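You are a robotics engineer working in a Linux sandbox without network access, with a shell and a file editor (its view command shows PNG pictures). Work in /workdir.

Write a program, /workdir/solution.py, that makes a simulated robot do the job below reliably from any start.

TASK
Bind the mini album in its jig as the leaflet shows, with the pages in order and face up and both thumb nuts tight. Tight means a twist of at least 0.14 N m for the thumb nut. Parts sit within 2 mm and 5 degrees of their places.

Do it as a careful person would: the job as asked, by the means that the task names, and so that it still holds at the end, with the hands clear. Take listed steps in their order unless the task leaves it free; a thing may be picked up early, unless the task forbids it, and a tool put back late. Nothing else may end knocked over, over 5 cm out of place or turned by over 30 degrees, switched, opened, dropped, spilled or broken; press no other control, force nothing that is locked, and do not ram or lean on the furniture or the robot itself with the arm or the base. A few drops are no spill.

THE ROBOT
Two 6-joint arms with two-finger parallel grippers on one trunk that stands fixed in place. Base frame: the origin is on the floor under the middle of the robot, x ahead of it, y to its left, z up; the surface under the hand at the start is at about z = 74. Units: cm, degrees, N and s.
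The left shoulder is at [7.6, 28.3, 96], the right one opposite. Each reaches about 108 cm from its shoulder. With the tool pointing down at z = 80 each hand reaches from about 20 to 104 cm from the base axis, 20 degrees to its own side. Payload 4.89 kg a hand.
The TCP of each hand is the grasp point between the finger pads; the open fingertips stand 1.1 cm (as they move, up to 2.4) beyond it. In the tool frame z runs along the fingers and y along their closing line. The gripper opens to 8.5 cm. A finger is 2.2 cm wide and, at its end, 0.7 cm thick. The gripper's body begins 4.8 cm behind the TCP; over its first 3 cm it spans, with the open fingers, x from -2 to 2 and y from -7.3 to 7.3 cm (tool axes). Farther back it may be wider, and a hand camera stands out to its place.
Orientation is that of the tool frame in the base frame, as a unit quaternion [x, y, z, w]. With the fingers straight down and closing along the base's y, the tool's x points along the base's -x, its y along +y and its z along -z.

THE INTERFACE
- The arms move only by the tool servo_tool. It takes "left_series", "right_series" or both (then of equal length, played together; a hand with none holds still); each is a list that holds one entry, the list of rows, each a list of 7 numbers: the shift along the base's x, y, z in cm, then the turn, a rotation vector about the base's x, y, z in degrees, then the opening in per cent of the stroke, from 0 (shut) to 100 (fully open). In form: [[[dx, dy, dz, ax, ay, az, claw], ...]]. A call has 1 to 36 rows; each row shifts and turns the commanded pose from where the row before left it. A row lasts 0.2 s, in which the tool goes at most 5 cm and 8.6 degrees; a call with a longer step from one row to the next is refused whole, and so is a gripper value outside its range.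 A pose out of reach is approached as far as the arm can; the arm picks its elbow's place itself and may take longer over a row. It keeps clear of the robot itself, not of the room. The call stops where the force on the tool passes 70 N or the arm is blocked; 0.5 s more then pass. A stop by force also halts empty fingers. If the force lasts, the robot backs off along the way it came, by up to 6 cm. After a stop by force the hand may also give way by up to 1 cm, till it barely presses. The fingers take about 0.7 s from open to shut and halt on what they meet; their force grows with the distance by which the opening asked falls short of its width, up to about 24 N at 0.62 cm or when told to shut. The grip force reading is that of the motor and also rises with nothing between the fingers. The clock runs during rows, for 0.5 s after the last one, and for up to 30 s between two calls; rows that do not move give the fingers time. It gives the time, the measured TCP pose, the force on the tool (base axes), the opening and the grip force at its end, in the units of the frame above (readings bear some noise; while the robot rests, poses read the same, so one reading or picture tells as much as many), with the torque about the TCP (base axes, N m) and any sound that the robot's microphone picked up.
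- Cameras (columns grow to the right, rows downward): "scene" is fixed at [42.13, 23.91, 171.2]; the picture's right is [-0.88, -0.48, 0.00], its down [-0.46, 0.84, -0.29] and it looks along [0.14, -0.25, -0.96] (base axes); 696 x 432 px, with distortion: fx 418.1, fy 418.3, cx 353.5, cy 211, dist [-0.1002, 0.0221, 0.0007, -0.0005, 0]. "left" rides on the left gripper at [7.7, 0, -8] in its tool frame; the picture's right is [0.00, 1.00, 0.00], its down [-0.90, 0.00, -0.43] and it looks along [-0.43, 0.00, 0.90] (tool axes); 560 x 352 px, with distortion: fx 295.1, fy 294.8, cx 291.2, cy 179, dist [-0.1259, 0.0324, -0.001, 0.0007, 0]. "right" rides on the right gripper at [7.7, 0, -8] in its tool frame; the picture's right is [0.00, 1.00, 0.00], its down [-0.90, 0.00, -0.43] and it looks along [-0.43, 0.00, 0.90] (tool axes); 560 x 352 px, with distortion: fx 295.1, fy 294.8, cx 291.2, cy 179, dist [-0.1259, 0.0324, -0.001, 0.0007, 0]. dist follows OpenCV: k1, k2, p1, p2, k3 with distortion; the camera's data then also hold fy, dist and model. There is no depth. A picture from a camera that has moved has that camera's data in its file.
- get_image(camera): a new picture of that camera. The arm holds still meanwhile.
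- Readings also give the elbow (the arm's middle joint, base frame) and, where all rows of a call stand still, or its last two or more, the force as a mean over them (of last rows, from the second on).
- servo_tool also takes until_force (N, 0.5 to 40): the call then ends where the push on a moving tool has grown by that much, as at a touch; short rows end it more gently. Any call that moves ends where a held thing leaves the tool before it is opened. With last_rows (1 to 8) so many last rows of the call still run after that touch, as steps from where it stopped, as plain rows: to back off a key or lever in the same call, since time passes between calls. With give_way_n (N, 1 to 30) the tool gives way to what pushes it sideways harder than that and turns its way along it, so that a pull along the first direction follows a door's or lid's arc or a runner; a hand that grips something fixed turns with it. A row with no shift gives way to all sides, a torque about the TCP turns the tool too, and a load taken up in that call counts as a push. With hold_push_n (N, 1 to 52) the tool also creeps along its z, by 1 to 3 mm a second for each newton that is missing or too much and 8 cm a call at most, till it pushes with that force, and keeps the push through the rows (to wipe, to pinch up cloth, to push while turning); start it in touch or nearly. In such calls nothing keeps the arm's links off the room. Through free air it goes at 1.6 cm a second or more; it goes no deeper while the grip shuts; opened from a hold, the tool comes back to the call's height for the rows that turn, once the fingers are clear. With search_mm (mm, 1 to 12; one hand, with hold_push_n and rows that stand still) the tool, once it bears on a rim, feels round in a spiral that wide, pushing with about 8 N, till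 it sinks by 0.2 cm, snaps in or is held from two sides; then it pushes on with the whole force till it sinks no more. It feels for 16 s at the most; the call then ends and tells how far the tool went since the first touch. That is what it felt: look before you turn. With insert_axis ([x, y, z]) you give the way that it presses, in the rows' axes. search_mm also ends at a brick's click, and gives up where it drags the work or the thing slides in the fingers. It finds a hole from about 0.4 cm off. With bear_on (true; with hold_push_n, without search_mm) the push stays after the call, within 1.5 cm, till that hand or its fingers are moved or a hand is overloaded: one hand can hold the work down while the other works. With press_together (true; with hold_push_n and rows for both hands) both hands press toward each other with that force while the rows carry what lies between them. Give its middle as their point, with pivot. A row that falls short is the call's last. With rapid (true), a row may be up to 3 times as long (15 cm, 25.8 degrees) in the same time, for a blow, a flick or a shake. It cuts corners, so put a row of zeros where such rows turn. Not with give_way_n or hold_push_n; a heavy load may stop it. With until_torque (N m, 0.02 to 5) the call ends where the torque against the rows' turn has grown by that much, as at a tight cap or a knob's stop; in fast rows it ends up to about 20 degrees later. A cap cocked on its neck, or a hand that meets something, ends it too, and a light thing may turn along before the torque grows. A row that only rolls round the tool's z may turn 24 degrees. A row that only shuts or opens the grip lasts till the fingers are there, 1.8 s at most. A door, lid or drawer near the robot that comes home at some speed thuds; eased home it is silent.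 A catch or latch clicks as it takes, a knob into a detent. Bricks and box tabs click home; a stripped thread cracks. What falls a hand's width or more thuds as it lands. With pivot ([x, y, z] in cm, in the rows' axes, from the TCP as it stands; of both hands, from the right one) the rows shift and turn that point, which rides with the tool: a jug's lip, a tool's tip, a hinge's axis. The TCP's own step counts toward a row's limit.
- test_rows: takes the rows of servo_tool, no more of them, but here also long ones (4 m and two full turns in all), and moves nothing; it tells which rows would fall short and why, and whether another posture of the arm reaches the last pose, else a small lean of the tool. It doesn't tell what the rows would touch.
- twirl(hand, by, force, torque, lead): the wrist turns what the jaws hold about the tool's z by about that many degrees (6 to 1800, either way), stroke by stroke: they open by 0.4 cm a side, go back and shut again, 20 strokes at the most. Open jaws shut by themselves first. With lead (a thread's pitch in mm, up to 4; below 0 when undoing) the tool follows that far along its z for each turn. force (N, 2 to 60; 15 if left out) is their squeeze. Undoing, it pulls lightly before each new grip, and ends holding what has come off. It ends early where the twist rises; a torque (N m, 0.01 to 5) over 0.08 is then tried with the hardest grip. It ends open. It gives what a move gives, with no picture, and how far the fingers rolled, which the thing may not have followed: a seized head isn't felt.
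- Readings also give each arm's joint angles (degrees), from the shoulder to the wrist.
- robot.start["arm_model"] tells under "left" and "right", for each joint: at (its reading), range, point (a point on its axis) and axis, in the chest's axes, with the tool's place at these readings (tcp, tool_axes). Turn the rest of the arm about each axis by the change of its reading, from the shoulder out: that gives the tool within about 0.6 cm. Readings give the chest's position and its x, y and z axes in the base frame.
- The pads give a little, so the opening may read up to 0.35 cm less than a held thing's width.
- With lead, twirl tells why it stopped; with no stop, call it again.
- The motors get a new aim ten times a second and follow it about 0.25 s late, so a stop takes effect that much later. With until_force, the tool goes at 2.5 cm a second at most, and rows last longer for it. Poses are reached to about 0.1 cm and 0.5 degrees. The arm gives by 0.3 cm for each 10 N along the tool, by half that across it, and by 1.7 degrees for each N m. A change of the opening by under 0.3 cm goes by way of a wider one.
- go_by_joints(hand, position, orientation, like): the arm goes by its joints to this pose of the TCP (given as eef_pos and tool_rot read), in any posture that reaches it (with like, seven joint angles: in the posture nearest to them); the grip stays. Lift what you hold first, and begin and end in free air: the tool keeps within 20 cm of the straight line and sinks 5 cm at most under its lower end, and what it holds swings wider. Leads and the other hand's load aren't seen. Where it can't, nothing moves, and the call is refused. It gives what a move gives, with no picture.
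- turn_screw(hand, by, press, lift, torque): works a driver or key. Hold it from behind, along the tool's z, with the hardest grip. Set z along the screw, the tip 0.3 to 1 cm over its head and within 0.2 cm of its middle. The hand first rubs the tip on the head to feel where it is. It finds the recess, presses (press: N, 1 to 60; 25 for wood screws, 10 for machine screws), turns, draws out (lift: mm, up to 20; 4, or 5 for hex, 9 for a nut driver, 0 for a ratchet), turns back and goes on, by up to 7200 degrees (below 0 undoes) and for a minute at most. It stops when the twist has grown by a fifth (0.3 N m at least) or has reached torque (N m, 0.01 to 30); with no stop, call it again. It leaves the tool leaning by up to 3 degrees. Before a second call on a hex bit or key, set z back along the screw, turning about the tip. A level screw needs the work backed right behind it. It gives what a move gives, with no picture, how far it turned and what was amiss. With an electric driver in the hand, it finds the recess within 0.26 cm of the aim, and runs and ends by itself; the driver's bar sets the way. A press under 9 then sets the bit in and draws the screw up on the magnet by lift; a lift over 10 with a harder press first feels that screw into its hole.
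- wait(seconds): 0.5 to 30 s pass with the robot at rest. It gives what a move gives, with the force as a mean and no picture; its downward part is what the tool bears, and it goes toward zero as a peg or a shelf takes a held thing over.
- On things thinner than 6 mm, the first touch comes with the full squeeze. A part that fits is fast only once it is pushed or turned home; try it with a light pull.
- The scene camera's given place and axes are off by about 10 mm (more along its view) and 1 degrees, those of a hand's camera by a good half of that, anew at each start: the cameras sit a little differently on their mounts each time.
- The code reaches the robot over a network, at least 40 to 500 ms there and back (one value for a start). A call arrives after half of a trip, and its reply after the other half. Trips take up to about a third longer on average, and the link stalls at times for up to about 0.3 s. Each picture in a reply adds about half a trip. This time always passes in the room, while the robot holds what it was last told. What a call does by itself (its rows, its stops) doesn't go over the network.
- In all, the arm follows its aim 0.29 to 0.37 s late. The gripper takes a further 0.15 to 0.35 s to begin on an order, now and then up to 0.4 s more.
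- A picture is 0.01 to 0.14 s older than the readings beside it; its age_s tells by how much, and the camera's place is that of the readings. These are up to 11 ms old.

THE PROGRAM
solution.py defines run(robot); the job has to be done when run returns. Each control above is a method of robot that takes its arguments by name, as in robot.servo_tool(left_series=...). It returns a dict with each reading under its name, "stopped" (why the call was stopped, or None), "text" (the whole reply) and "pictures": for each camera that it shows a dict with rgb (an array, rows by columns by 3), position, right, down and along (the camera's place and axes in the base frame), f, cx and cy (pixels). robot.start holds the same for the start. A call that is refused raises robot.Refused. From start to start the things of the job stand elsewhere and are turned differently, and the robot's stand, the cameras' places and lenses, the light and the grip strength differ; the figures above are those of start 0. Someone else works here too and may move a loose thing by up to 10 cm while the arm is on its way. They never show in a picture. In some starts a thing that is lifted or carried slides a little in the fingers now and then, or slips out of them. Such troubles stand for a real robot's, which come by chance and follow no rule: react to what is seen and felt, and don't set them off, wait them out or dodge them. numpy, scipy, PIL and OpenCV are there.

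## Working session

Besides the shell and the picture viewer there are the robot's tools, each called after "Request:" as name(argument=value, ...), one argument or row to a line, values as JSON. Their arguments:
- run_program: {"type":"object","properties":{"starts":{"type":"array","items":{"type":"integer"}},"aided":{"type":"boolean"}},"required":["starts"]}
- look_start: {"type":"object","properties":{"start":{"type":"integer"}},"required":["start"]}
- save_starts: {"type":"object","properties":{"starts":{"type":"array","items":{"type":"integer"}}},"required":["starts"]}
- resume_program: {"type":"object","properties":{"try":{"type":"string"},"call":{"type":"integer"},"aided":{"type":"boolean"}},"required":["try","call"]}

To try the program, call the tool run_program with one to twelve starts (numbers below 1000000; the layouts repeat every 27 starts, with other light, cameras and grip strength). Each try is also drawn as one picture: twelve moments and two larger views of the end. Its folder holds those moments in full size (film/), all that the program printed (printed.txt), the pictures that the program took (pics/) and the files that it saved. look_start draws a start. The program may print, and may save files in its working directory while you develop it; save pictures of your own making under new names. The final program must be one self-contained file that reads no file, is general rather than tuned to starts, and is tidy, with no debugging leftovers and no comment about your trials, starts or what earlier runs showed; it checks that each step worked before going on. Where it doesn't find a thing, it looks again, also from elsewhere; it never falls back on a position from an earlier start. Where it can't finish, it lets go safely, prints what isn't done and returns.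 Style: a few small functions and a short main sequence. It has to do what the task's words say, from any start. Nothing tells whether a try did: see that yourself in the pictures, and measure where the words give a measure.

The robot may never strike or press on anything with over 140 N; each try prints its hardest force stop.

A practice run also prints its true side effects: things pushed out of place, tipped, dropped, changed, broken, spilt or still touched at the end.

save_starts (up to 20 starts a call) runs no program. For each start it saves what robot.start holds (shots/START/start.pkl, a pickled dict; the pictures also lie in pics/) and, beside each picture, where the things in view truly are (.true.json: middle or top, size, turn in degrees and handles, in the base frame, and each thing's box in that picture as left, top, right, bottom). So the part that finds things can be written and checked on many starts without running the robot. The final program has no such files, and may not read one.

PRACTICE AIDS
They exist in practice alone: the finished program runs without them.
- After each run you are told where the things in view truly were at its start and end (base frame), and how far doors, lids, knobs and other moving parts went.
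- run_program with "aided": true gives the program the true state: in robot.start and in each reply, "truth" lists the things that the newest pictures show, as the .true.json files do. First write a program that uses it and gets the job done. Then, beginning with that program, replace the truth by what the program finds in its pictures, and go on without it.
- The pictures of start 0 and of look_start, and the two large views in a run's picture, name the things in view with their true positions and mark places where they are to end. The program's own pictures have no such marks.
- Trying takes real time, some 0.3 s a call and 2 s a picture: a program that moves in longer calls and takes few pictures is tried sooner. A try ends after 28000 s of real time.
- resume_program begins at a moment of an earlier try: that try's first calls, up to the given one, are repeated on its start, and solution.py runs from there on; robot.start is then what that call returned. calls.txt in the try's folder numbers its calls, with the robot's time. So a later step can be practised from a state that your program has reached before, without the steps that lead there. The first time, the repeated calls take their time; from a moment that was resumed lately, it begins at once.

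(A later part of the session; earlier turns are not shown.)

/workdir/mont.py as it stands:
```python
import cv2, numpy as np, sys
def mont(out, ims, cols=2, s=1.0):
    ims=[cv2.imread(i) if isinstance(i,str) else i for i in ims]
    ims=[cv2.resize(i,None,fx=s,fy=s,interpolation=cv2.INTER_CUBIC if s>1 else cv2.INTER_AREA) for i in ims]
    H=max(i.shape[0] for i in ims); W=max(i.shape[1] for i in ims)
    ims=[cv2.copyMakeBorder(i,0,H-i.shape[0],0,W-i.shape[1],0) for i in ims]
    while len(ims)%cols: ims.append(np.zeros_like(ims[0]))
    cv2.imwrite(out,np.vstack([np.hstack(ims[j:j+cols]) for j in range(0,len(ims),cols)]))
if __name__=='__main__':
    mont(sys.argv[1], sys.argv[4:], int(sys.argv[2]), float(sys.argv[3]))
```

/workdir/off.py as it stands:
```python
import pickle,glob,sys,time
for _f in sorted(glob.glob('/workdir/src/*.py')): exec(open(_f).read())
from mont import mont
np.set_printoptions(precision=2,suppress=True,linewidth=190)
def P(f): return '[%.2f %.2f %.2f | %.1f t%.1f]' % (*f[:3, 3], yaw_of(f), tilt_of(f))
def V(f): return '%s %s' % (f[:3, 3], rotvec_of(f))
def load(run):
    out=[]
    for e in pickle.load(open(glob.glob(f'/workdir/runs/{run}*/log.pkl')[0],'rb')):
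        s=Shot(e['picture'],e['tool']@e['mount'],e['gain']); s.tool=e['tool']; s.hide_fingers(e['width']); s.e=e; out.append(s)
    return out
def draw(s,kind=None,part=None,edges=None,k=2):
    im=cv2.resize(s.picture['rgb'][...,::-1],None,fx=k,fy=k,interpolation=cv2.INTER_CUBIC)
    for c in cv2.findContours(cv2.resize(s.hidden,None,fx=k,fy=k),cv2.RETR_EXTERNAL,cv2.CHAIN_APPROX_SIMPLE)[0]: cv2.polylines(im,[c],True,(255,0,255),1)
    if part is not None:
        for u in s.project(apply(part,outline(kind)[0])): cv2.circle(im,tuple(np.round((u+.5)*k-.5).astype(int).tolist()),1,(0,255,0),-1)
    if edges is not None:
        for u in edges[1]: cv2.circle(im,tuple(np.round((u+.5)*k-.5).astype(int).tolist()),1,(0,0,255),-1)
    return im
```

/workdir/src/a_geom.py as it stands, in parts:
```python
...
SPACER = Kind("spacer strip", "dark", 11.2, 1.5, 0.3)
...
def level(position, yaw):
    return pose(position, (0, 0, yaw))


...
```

View /workdir/my/a.png

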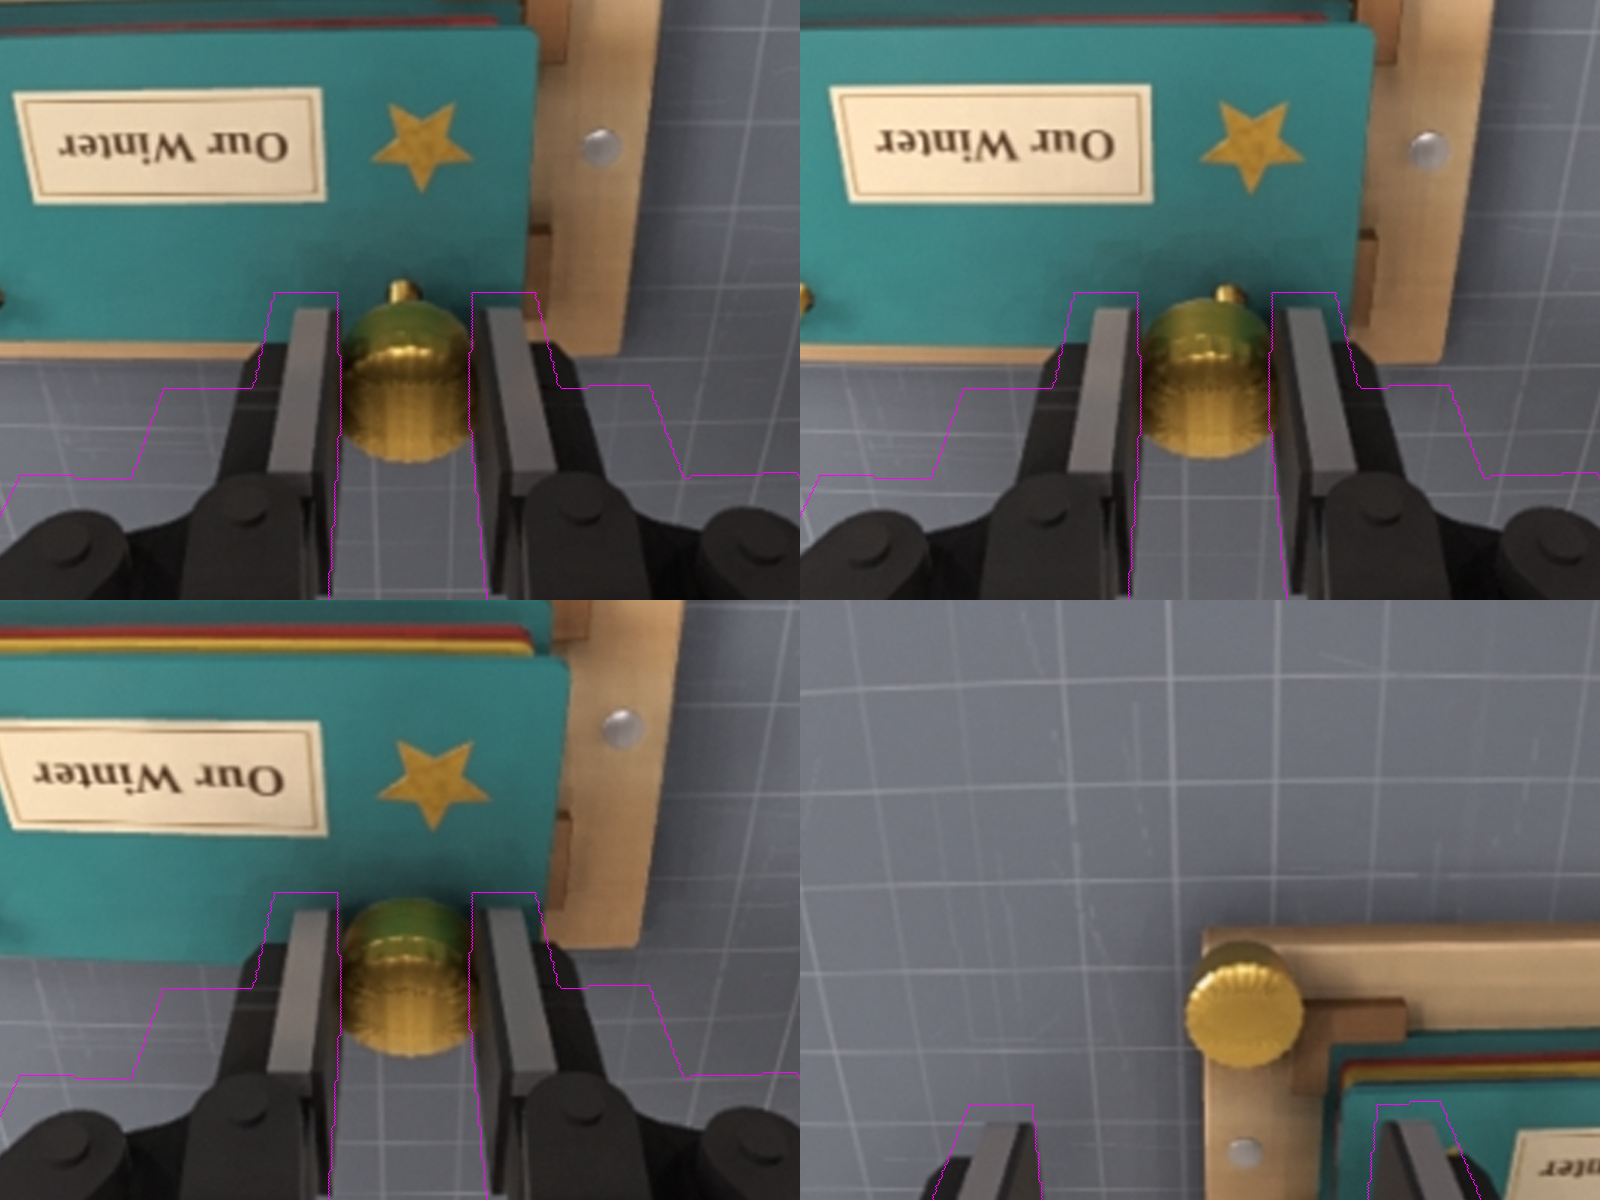

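```bash
cd /workdir && for r in runs/021*; do echo == $r; grep -hE "^held|TROUBLE|^stack|^gap|^look|^touch|^sunk|^laid|^work_down" $r/printed.txt | python3 -c "
import sys,re
cur=''
for l in sys.stdin:
    l=l.strip()
    n=[float(x) for x in re.findall(r'-?\d+\.?\d*',l)]
    if l.startswith('look'): 
        if cur: print(cur)
        cur=l[5:11]+' a%.2f'%n[-2]
    elif l.startswith('held'): cur+=' | held %5.2f %5.2f %5.2f r %4.1f %4.1f a%.2f'%(*n[:5],n[6])
    elif l.startswith('gap'): cur+=' gap %.2f t%.0f'%(n[0],n[1])
    elif l.startswith('work'): cur+=' w%.1f'%n[0]
    elif l.startswith('stack'): cur+=' | st z%5.2f r %4.1f %4.1f a%.2f f%.2f'%(n[2],n[3],n[4],n[6],n[7])
    elif l.startswith('TROU'): cur+=' !!'+l[8:50]
    else: cur+=' '+l[:11]
print(cur)
"; done > my/sum.txt; cat my/sum.txt
```

```text
== runs/021_start0
red pa a0.97 | held  0.09 -0.12  0.08 r  0.4  0.2 a0.88 gap 0.52 t1 w1.2 w0.1 | st z 0.05 r  0.3 -0.2 a0.94 f0.92
spacer a0.94 | held -0.02 -0.02 -0.04 r -0.9  0.5 a0.75 gap 0.63 t1 w0.9 w-0.1 | st z 0.07 r -2.8  0.2 a0.74 f0.86
yellow a0.95 | held -0.04  0.04  0.07 r -0.3 -0.2 a0.90 gap 0.45 t1 w1.0 w-0.1 | st z 0.10 r -0.4  0.1 a0.96 f0.93
spacer a0.97 | held -0.04  0.07  0.11 r -0.1  1.3 a0.70 gap 0.96 t2 w0.4 w-0.0 | st z 0.06 r -4.2 -0.0 a0.86 f0.86
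blue p a0.97 | held -0.06  0.02  0.05 r -0.5 -0.0 a0.84 gap 0.52 t0 w0.4 w0.1 | st z 0.10 r -0.2 -0.3 a0.96 f0.88
spacer a0.96 | held -0.01 -0.09 -0.11 r -0.7  0.8 a0.80 gap 0.79 t1 w0.6 w0.0 | st z 0.03 r -0.6 -0.1 a0.71 f0.85
pink p a0.95 | held -0.12 -0.11  0.08 r  0.3 -0.1 a0.96 gap 0.53 t1 w-0.0 | st z 0.11 r  0.4 -0.2 a0.83 f0.95
cover  a1.00 | held -0.00 -0.02  0.00 r  0.6  0.1 a0.93 gap 0.54 t1 w-0.1 | st z 0.07 r  0.4  0.3 a0.90 f0.86
thumb  a1.00 | held  0.02  0.04 -0.03 r -0.0 -0.1 a0.86 touch -0.43 sunk 0.43 [
thumb  a1.00 | held  0.04 -0.01 -0.05 r  0.0 -0.1 a0.81 touch -0.47 sunk 0.47 [
== runs/021_start1
red pa a1.00 | held  0.00  0.02  0.04 r  0.3 -0.1 a0.85 gap 0.69 t0 w-0.0 | st z 0.02 r  1.0  0.0 a0.92 f0.93
spacer a0.94 | held  0.13  0.19 -0.07 r -0.0 -1.1 a0.78 gap 0.97 t2 w0.0 | st z 0.18 r -3.9  0.9 a0.84 f0.85
yellow a1.00 | held  0.01 -0.02  0.07 r  0.3  0.2 a0.90 gap 0.46 t0 w1.0 w0.0 | st z 0.05 r -0.3 -0.1 a0.96 f0.92
spacer a0.96 | held -0.06 -0.04  0.01 r  0.3 -0.3 a0.87 gap 0.88 t6 w-0.0 | st z 0.05 r -2.9 -0.1 a0.87 f0.85
blue p a0.98 | held -0.01 -0.09  0.07 r  0.5  0.1 a0.86 gap 0.63 t1 w0.4 w0.0 | st z 0.05 r  0.3  0.1 a0.96 f0.89
spacer a0.96 | held -0.03  0.01 -0.01 r -0.3 -0.5 a0.67 gap 0.75 t0 w0.8 w0.1 | st z-0.02 r -1.9 -0.1 a0.84 f0.83
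pink p a1.00 | held  0.00  0.14  0.05 r  0.1  0.1 a0.86 gap 0.51 t0 w0.9 w-0.0 | st z 0.28 r  5.8  0.1 a0.92 f0.94 w0.1 | st z 0.07 r -0.1 -0.2 a0.94 f0.94
cover  a1.00 | held -0.05  0.12  0.01 r -0.1  0.2 a1.00 gap 0.54 t0 w0.0 | st z 0.01 r -0.4 -0.2 a0.85 f0.82
thumb  a1.00 laid [90.38
thumb  a0.96 | held  0.04 -0.12 -0.05 r -0.0 -0.0 a0.75 touch -0.45 sunk 0.45 [
thumb  a0.96 | held  0.05 -0.08  0.00 r  0.0  0.1 a0.75 touch -0.24 sunk 0.40 [
== runs/021_start18
red pa a1.00 | held  0.03 -0.01  0.03 r  0.2 -0.0 a0.88 gap 0.50 t0 w-0.0 | st z 0.02 r  0.5  0.1 a0.94 f0.95
spacer a0.96 | held -0.03  0.02  0.02 r  0.3 -1.9 a0.82 gap 1.18 t12 w1.5 w-0.0 | st z 0.10 r -3.5 -0.9 a0.75 f0.88
yellow a0.97 | held -0.18  0.10  0.04 r -0.1 -0.3 a0.92 gap 0.61 t4 w0.8 w0.5 w0.1 | st z 0.07 r  0.4 -0.4 a0.96 f0.94
spacer a0.92 | held -0.04 -0.03 -0.14 r  0.2  0.3 a0.84 gap 0.83 t5 w0.2 w0.0 | st z 0.02 r -2.7  0.6 a0.86 f0.88
blue p a1.00 | held -0.17 -0.01  0.02 r -0.3 -0.3 a0.86 gap 0.59 t4 w1.3 w0.4 w0.1 | st z 0.07 r  0.5 -0.4 a0.96 f0.88
spacer a0.96 | held -0.09 -0.08 -0.17 r -0.7  0.8 a0.78 gap 0.64 t2 w0.1 | st z-0.01 r -1.9 -0.7 a0.86 f0.83
pink p a1.00 | held -0.20 -0.00  0.06 r  0.0 -0.2 a0.92 gap 0.55 t4 w0.9 w0.3 w0.1 | st z 0.09 r  1.8 -0.6 a0.83 f0.89
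cover  a1.00 | held -0.04  0.03 -0.71 r  0.0 -0.3 a0.98 gap 0.10 t0 w-0.1 | st z-0.01 r  0.2 -0.0 a0.92 f0.86
thumb  a1.00
== runs/021_start23
red pa a0.95 | held -0.02  0.00  0.05 r  0.4 -0.3 a0.92 gap 0.81 t12 w1.1 w0.1 | st z 0.06 r  0.9 -0.4 a0.88 f0.92
spacer a0.95 touch [101. !!the grip on the spacer strip failed | st z-0.67 r -39.3 -2.2 a0.06 f0.55
spacer a1.00 | held  0.11 -0.15 -0.11 r  0.3 -0.7 a0.79 gap 0.91 t8 w0.7 w-0.0 | st z 0.19 r -11.2  0.3 a0.68 f0.58
yellow a0.95 | held -0.10 -0.01  0.03 r -0.2 -0.5 a0.94 gap 0.47 t0 w1.9 w1.0 w0.1 | st z 0.06 r  0.2 -0.2 a0.96 f0.92
spacer a0.96 | held -0.11 -0.11 -0.06 r -0.6 -0.2 a0.88 gap 1.10 t12 w-0.0 | st z 0.02 r -2.2 -0.1 a0.87 f0.88
blue p a0.97 | held -0.13  0.07  0.04 r -0.1 -0.2 a0.88 gap 0.53 t0 w0.4 w0.3 | st z 0.06 r  0.8 -0.3 a0.96 f0.88
spacer a0.96 touch [102. | held -0.11 -0.21 -0.11 r  0.6  1.1 a0.88 gap 0.96 t18 w-0.1 | st z 0.01 r -2.6 -0.4 a0.87 f0.82
pink p a0.95 | held -0.10 -0.10  0.08 r -0.5 -0.4 a0.92 gap 0.48 t1 w0.0 | st z 0.05 r  0.4 -0.3 a0.92 f0.93
cover  a1.00 | held -0.04 -0.08  0.01 r  0.2 -0.0 a0.94 gap 0.76 t11 w-0.1 | st z 0.04 r  0.1 -0.1 a0.94 f0.84
thumb  a0.88 !!the thumb nut did not reach the posts: sto
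thumb  a0.50
thumb  a1.00 | held -0.09  0.61  0.13 r -0.1  0.0 a0.60 touch 0.13  sunk -0.05  | held -0.24 -0.06  0.38 r  0.0 -0.0 a0.53 touch 0.34  sunk -0.09  | held  0.05 -0.35 -0.04 r  0.0  0.0 a0.67 touch 0.14  sunk 0.07 [ !!the thumb nut does not go onto its post
== runs/021_start24
red pa a1.00 | held -0.01 -0.13  0.02 r  0.1 -0.1 a0.88 gap 0.47 t0 w1.5 w0.0 | st z 0.03 r  0.3  0.1 a0.96 f0.93
spacer a0.93 | held -0.04 -0.06 -0.11 r -0.2  0.0 a0.86 gap 0.90 t7 w0.7 w-0.1 | st z 0.07 r -3.1 -0.5 a0.74 f0.86
yellow a1.00 | held -0.02  0.02  0.04 r  0.1  0.0 a0.92 gap 0.39 t0 w1.1 w0.0 | st z 0.05 r  0.4 -0.3 a0.96 f0.93
spacer a0.93 | held  0.07 -0.10 -0.08 r -0.1 -0.2 a0.82 gap 0.64 t0 w0.5 w-0.0 | st z 0.04 r -3.3  0.3 a0.90 f0.86
blue p a1.00 | held -0.02 -0.05  0.01 r -0.1  0.2 a0.90 gap 0.34 t0 w0.6 w0.1 | st z 0.05 r  0.4 -0.2 a0.96 f0.89
spacer a0.94 | held  0.02  0.03 -0.02 r -0.2 -0.6 a0.80 gap 0.95 t1 w-0.1 | st z-0.02 r -2.5  0.3 a0.91 f0.81
pink p a1.00 | held -0.01 -0.12  0.02 r  0.1  0.0 a0.96 gap 0.50 t0 w0.0 | st z 0.06 r  0.5 -0.1 a0.92 f0.94
cover  a1.00 | held  0.01 -0.03 -0.03 r  0.1 -0.0 a0.98 gap 0.42 t0 w0.0 | st z 0.01 r -0.4  0.1 a0.88 f0.80
thumb  a1.00 laid [ 76.4
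thumb  a1.00 | held -0.09 -0.07 -0.03 r  0.1  0.1 a0.88 touch -0.46 sunk 0.46 [
thumb  a0.96 | held -0.04  0.03 -0.02 r -0.1  0.0 a0.73 touch -0.42 sunk 0.42 [
== runs/021_start7
red pa a0.98 | held  0.05  0.07  0.02 r  0.7  0.1 a0.92 gap 0.62 t1 w1.4 w-0.1 | st z 0.06 r  0.5 -0.0 a0.96 f0.94
spacer a0.94 | held  0.02  0.10 -0.04 r  0.0 -0.2 a0.83 gap 0.69 t0 w1.8 w0.9 w-0.1 | st z 0.14 r -4.3  1.1 a0.66 f0.83
yellow a1.00 | held -0.04  0.01  0.08 r  0.2 -0.1 a0.92 gap 0.68 t0 w-0.1 | st z 0.05 r  1.1  0.4 a0.96 f0.92
spacer a0.95 | held -0.04 -0.04 -0.08 r -0.2  0.1 a0.89 gap 0.69 t0 w0.4 w-0.0 | st z 0.06 r -2.8 -0.3 a0.79 f0.86
blue p a1.00 | held -0.03 -0.07  0.07 r  0.2 -0.0 a0.86 gap 0.61 t0 w0.3 w-0.0 | st z 0.07 r  0.8  0.4 a0.96 f0.92
spacer a0.94 | held -0.05  0.04 -0.03 r -0.1 -0.0 a0.85 gap 0.87 t0 w-0.0 | st z 0.02 r -2.3 -0.3 a0.80 f0.80
pink p a1.00 | held -0.02 -0.07  0.06 r  0.2 -0.2 a0.88 gap 0.42 t0 w0.1 | st z 0.26 r  6.0  0.3 a0.92 f0.94 w-0.1 | st z 0.08 r  0.8  0.0 a0.90 f0.95
cover  a1.00 | held  0.02  0.09  0.01 r  0.1  0.1 a0.94 gap 0.43 t0 w0.1 | st z 0.05 r  0.5  0.3 a0.88 f0.87
thumb  a1.00 | held -0.03 -0.10 -0.02 r -0.0  0.0 a0.71 touch -0.41 sunk 0.41 [
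thumb  a1.00 laid [87.58
thumb  a1.00 | held -0.02 -0.07 -0.06 r  0.0 -0.1 a0.69 touch -0.43 sunk 0.43 [
```

```bash
cd /workdir && grep -n -B4 -A12 "^touch \[" runs/021_start23/printed.txt | cut -c1-200 | head -60
```

```text
21-MARK 63 add spacer strip t=106 cpu=13
22-look spacer strip 0.96 [102.83 -20.04 75.45 | -90.5 t0.0] 0.95 0.96
23-lean 18 4
24-above [0.01 0.02 0.03] [101.57 -20.29  78.66] F [1.  0.2 0.2] w 2.83 
25:touch [101.94 -20.11  77.28] F [ 0.  -0.1  0.9] w 2.83 stopped in row 4 (right hand): the force on the tool changed by as much as was asked; the 
26-grip [101.96 -20.1   77.73] F [-0.95 -0.16  3.74] w 0.83 
27-TROUBLE the grip on the spacer strip failed
28-stack [ 1.03  3.13 -0.67] [-39.27  -2.19  -5.73] 0.06 0.55
29-look spacer strip 0.88 [99.93 30.07 75.44 | -107.1 t0.0] 1.0 0.94
30-lean 8 0
31-above [-0.03  0.1   0.  ] [99.35 30.33 78.8 ] F [ 0.1  0.4 -0.3] w 2.83 
32-grip [99.52 30.26 77.12] F [-0.05  0.14 -0.01] w 1.56 
33-carried [87.35  8.02 81.59] F [ 0.4 -0.5 -1. ] w 1.56 
34-held [ 0.11 -0.15 -0.11] [ 0.26 -0.74 -0.04] 0.79 [-0.17  0.05  1.81] 1.56
35-gap 0.91 7.7 6.8
36-work_down 0.69 [87.68  8.09 79.33] F [0.1 0.2 1.4] w 1.56 stopped in row 9 (left hand): the force on the tool changed by as much as was asked; the c
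37-work_down -0.00 [87.68  8.12 78.64] F [ 0.  -0.8  0.2] w 1.56 
--
72-MARK 161 add spacer strip t=270 cpu=16
73-look spacer strip 0.95 [102.91 -20.08 75.45 | -91.5 t0.0] 0.96 0.96
74-lean 18 6
75-above [-0.05  0.03 -0.06] [101.59 -20.44  78.56] F [-0.2  0.   0.2] w 2.79 
76:touch [102.02 -20.39  77.31] F [0.6 0.  0.6] w 2.79 stopped in row 4 (right hand): the force on the tool changed by as much as was asked; the 
77-grip [102.02 -20.39  77.32] F [-0.01  0.12 -0.14] w 1.49 
78-carried [87.01  7.62 81.77] F [0.1 0.3 0.3] w 1.49 
79-held [-0.11 -0.21 -0.11] [ 0.56  1.06 -0.92] 0.88 [-0.23 -0.03  2.13] 1.49
80-gap 0.96 17.9 4.0
81-work_down -0.05 [87.36  7.53 79.86] F [0.  0.1 1.3] w 1.49 
82-stack [0.01 0.01 0.01] [-2.57 -0.37 -0.33] 0.87 0.82
83-MARK 184 add pink page t=305 cpu=17
84-look pink page 0.91 [84.88 34.60 75.35 | -107.2 t0.0] 0.95 0.96
85-lean 0 0
86-above [-0.04  0.06  0.04] [84.84 34.66 78.41] F [ 0.6 -0.7  0.3] w 6.48 
87-grip [84.79 34.73 76.86] F [0.16 0.11 0.03] w 5.21 
88-carried [85.88  8.21 81.06] F [ 0.3  0.1 -0.1] w 5.21 
```

```bash
cd /workdir && cat > t1.py <<'E'
from off import *
S=load('021_start23')
L=[s for s in S if s.e['who']=='close_look' and 'spacer' in s.e.get('notes',[''])[0] and '102.' in s.e['notes'][0]]
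ims=[]
for s in L:
    print(P(s.tool), s.camera[:3,3])
    ims.append(draw(s,SPACER,level((102.3,-20,75.5),-90),k=3)[100:900,400:1300])
cv2.imwrite('my/a.png',np.hstack(ims))
E
python3 t1.py; grep mount runs/021_start23/printed.txt; grep -h "^look spacer" runs/006_start23/printed.txt | head -3
```

```text
[100.57 -20.55 82.24 | -89.7 t15.0] [ 99.22 -29.02  90.12]
[101.06 -20.39 82.18 | -89.5 t16.2] [ 99.55 -28.87  90.03]
mount left [-0.09 -0.41 -1.19] [-0.76 -0.32  0.26] [86.05 7.97 75.45 | -90.1 t0.0] 0.1
mount right [-0.75 -0.02 -0.54] [-0.12  0.09 -0.34] [86.10 7.95 75.45 | -90.1 t0.0] 0.1
```

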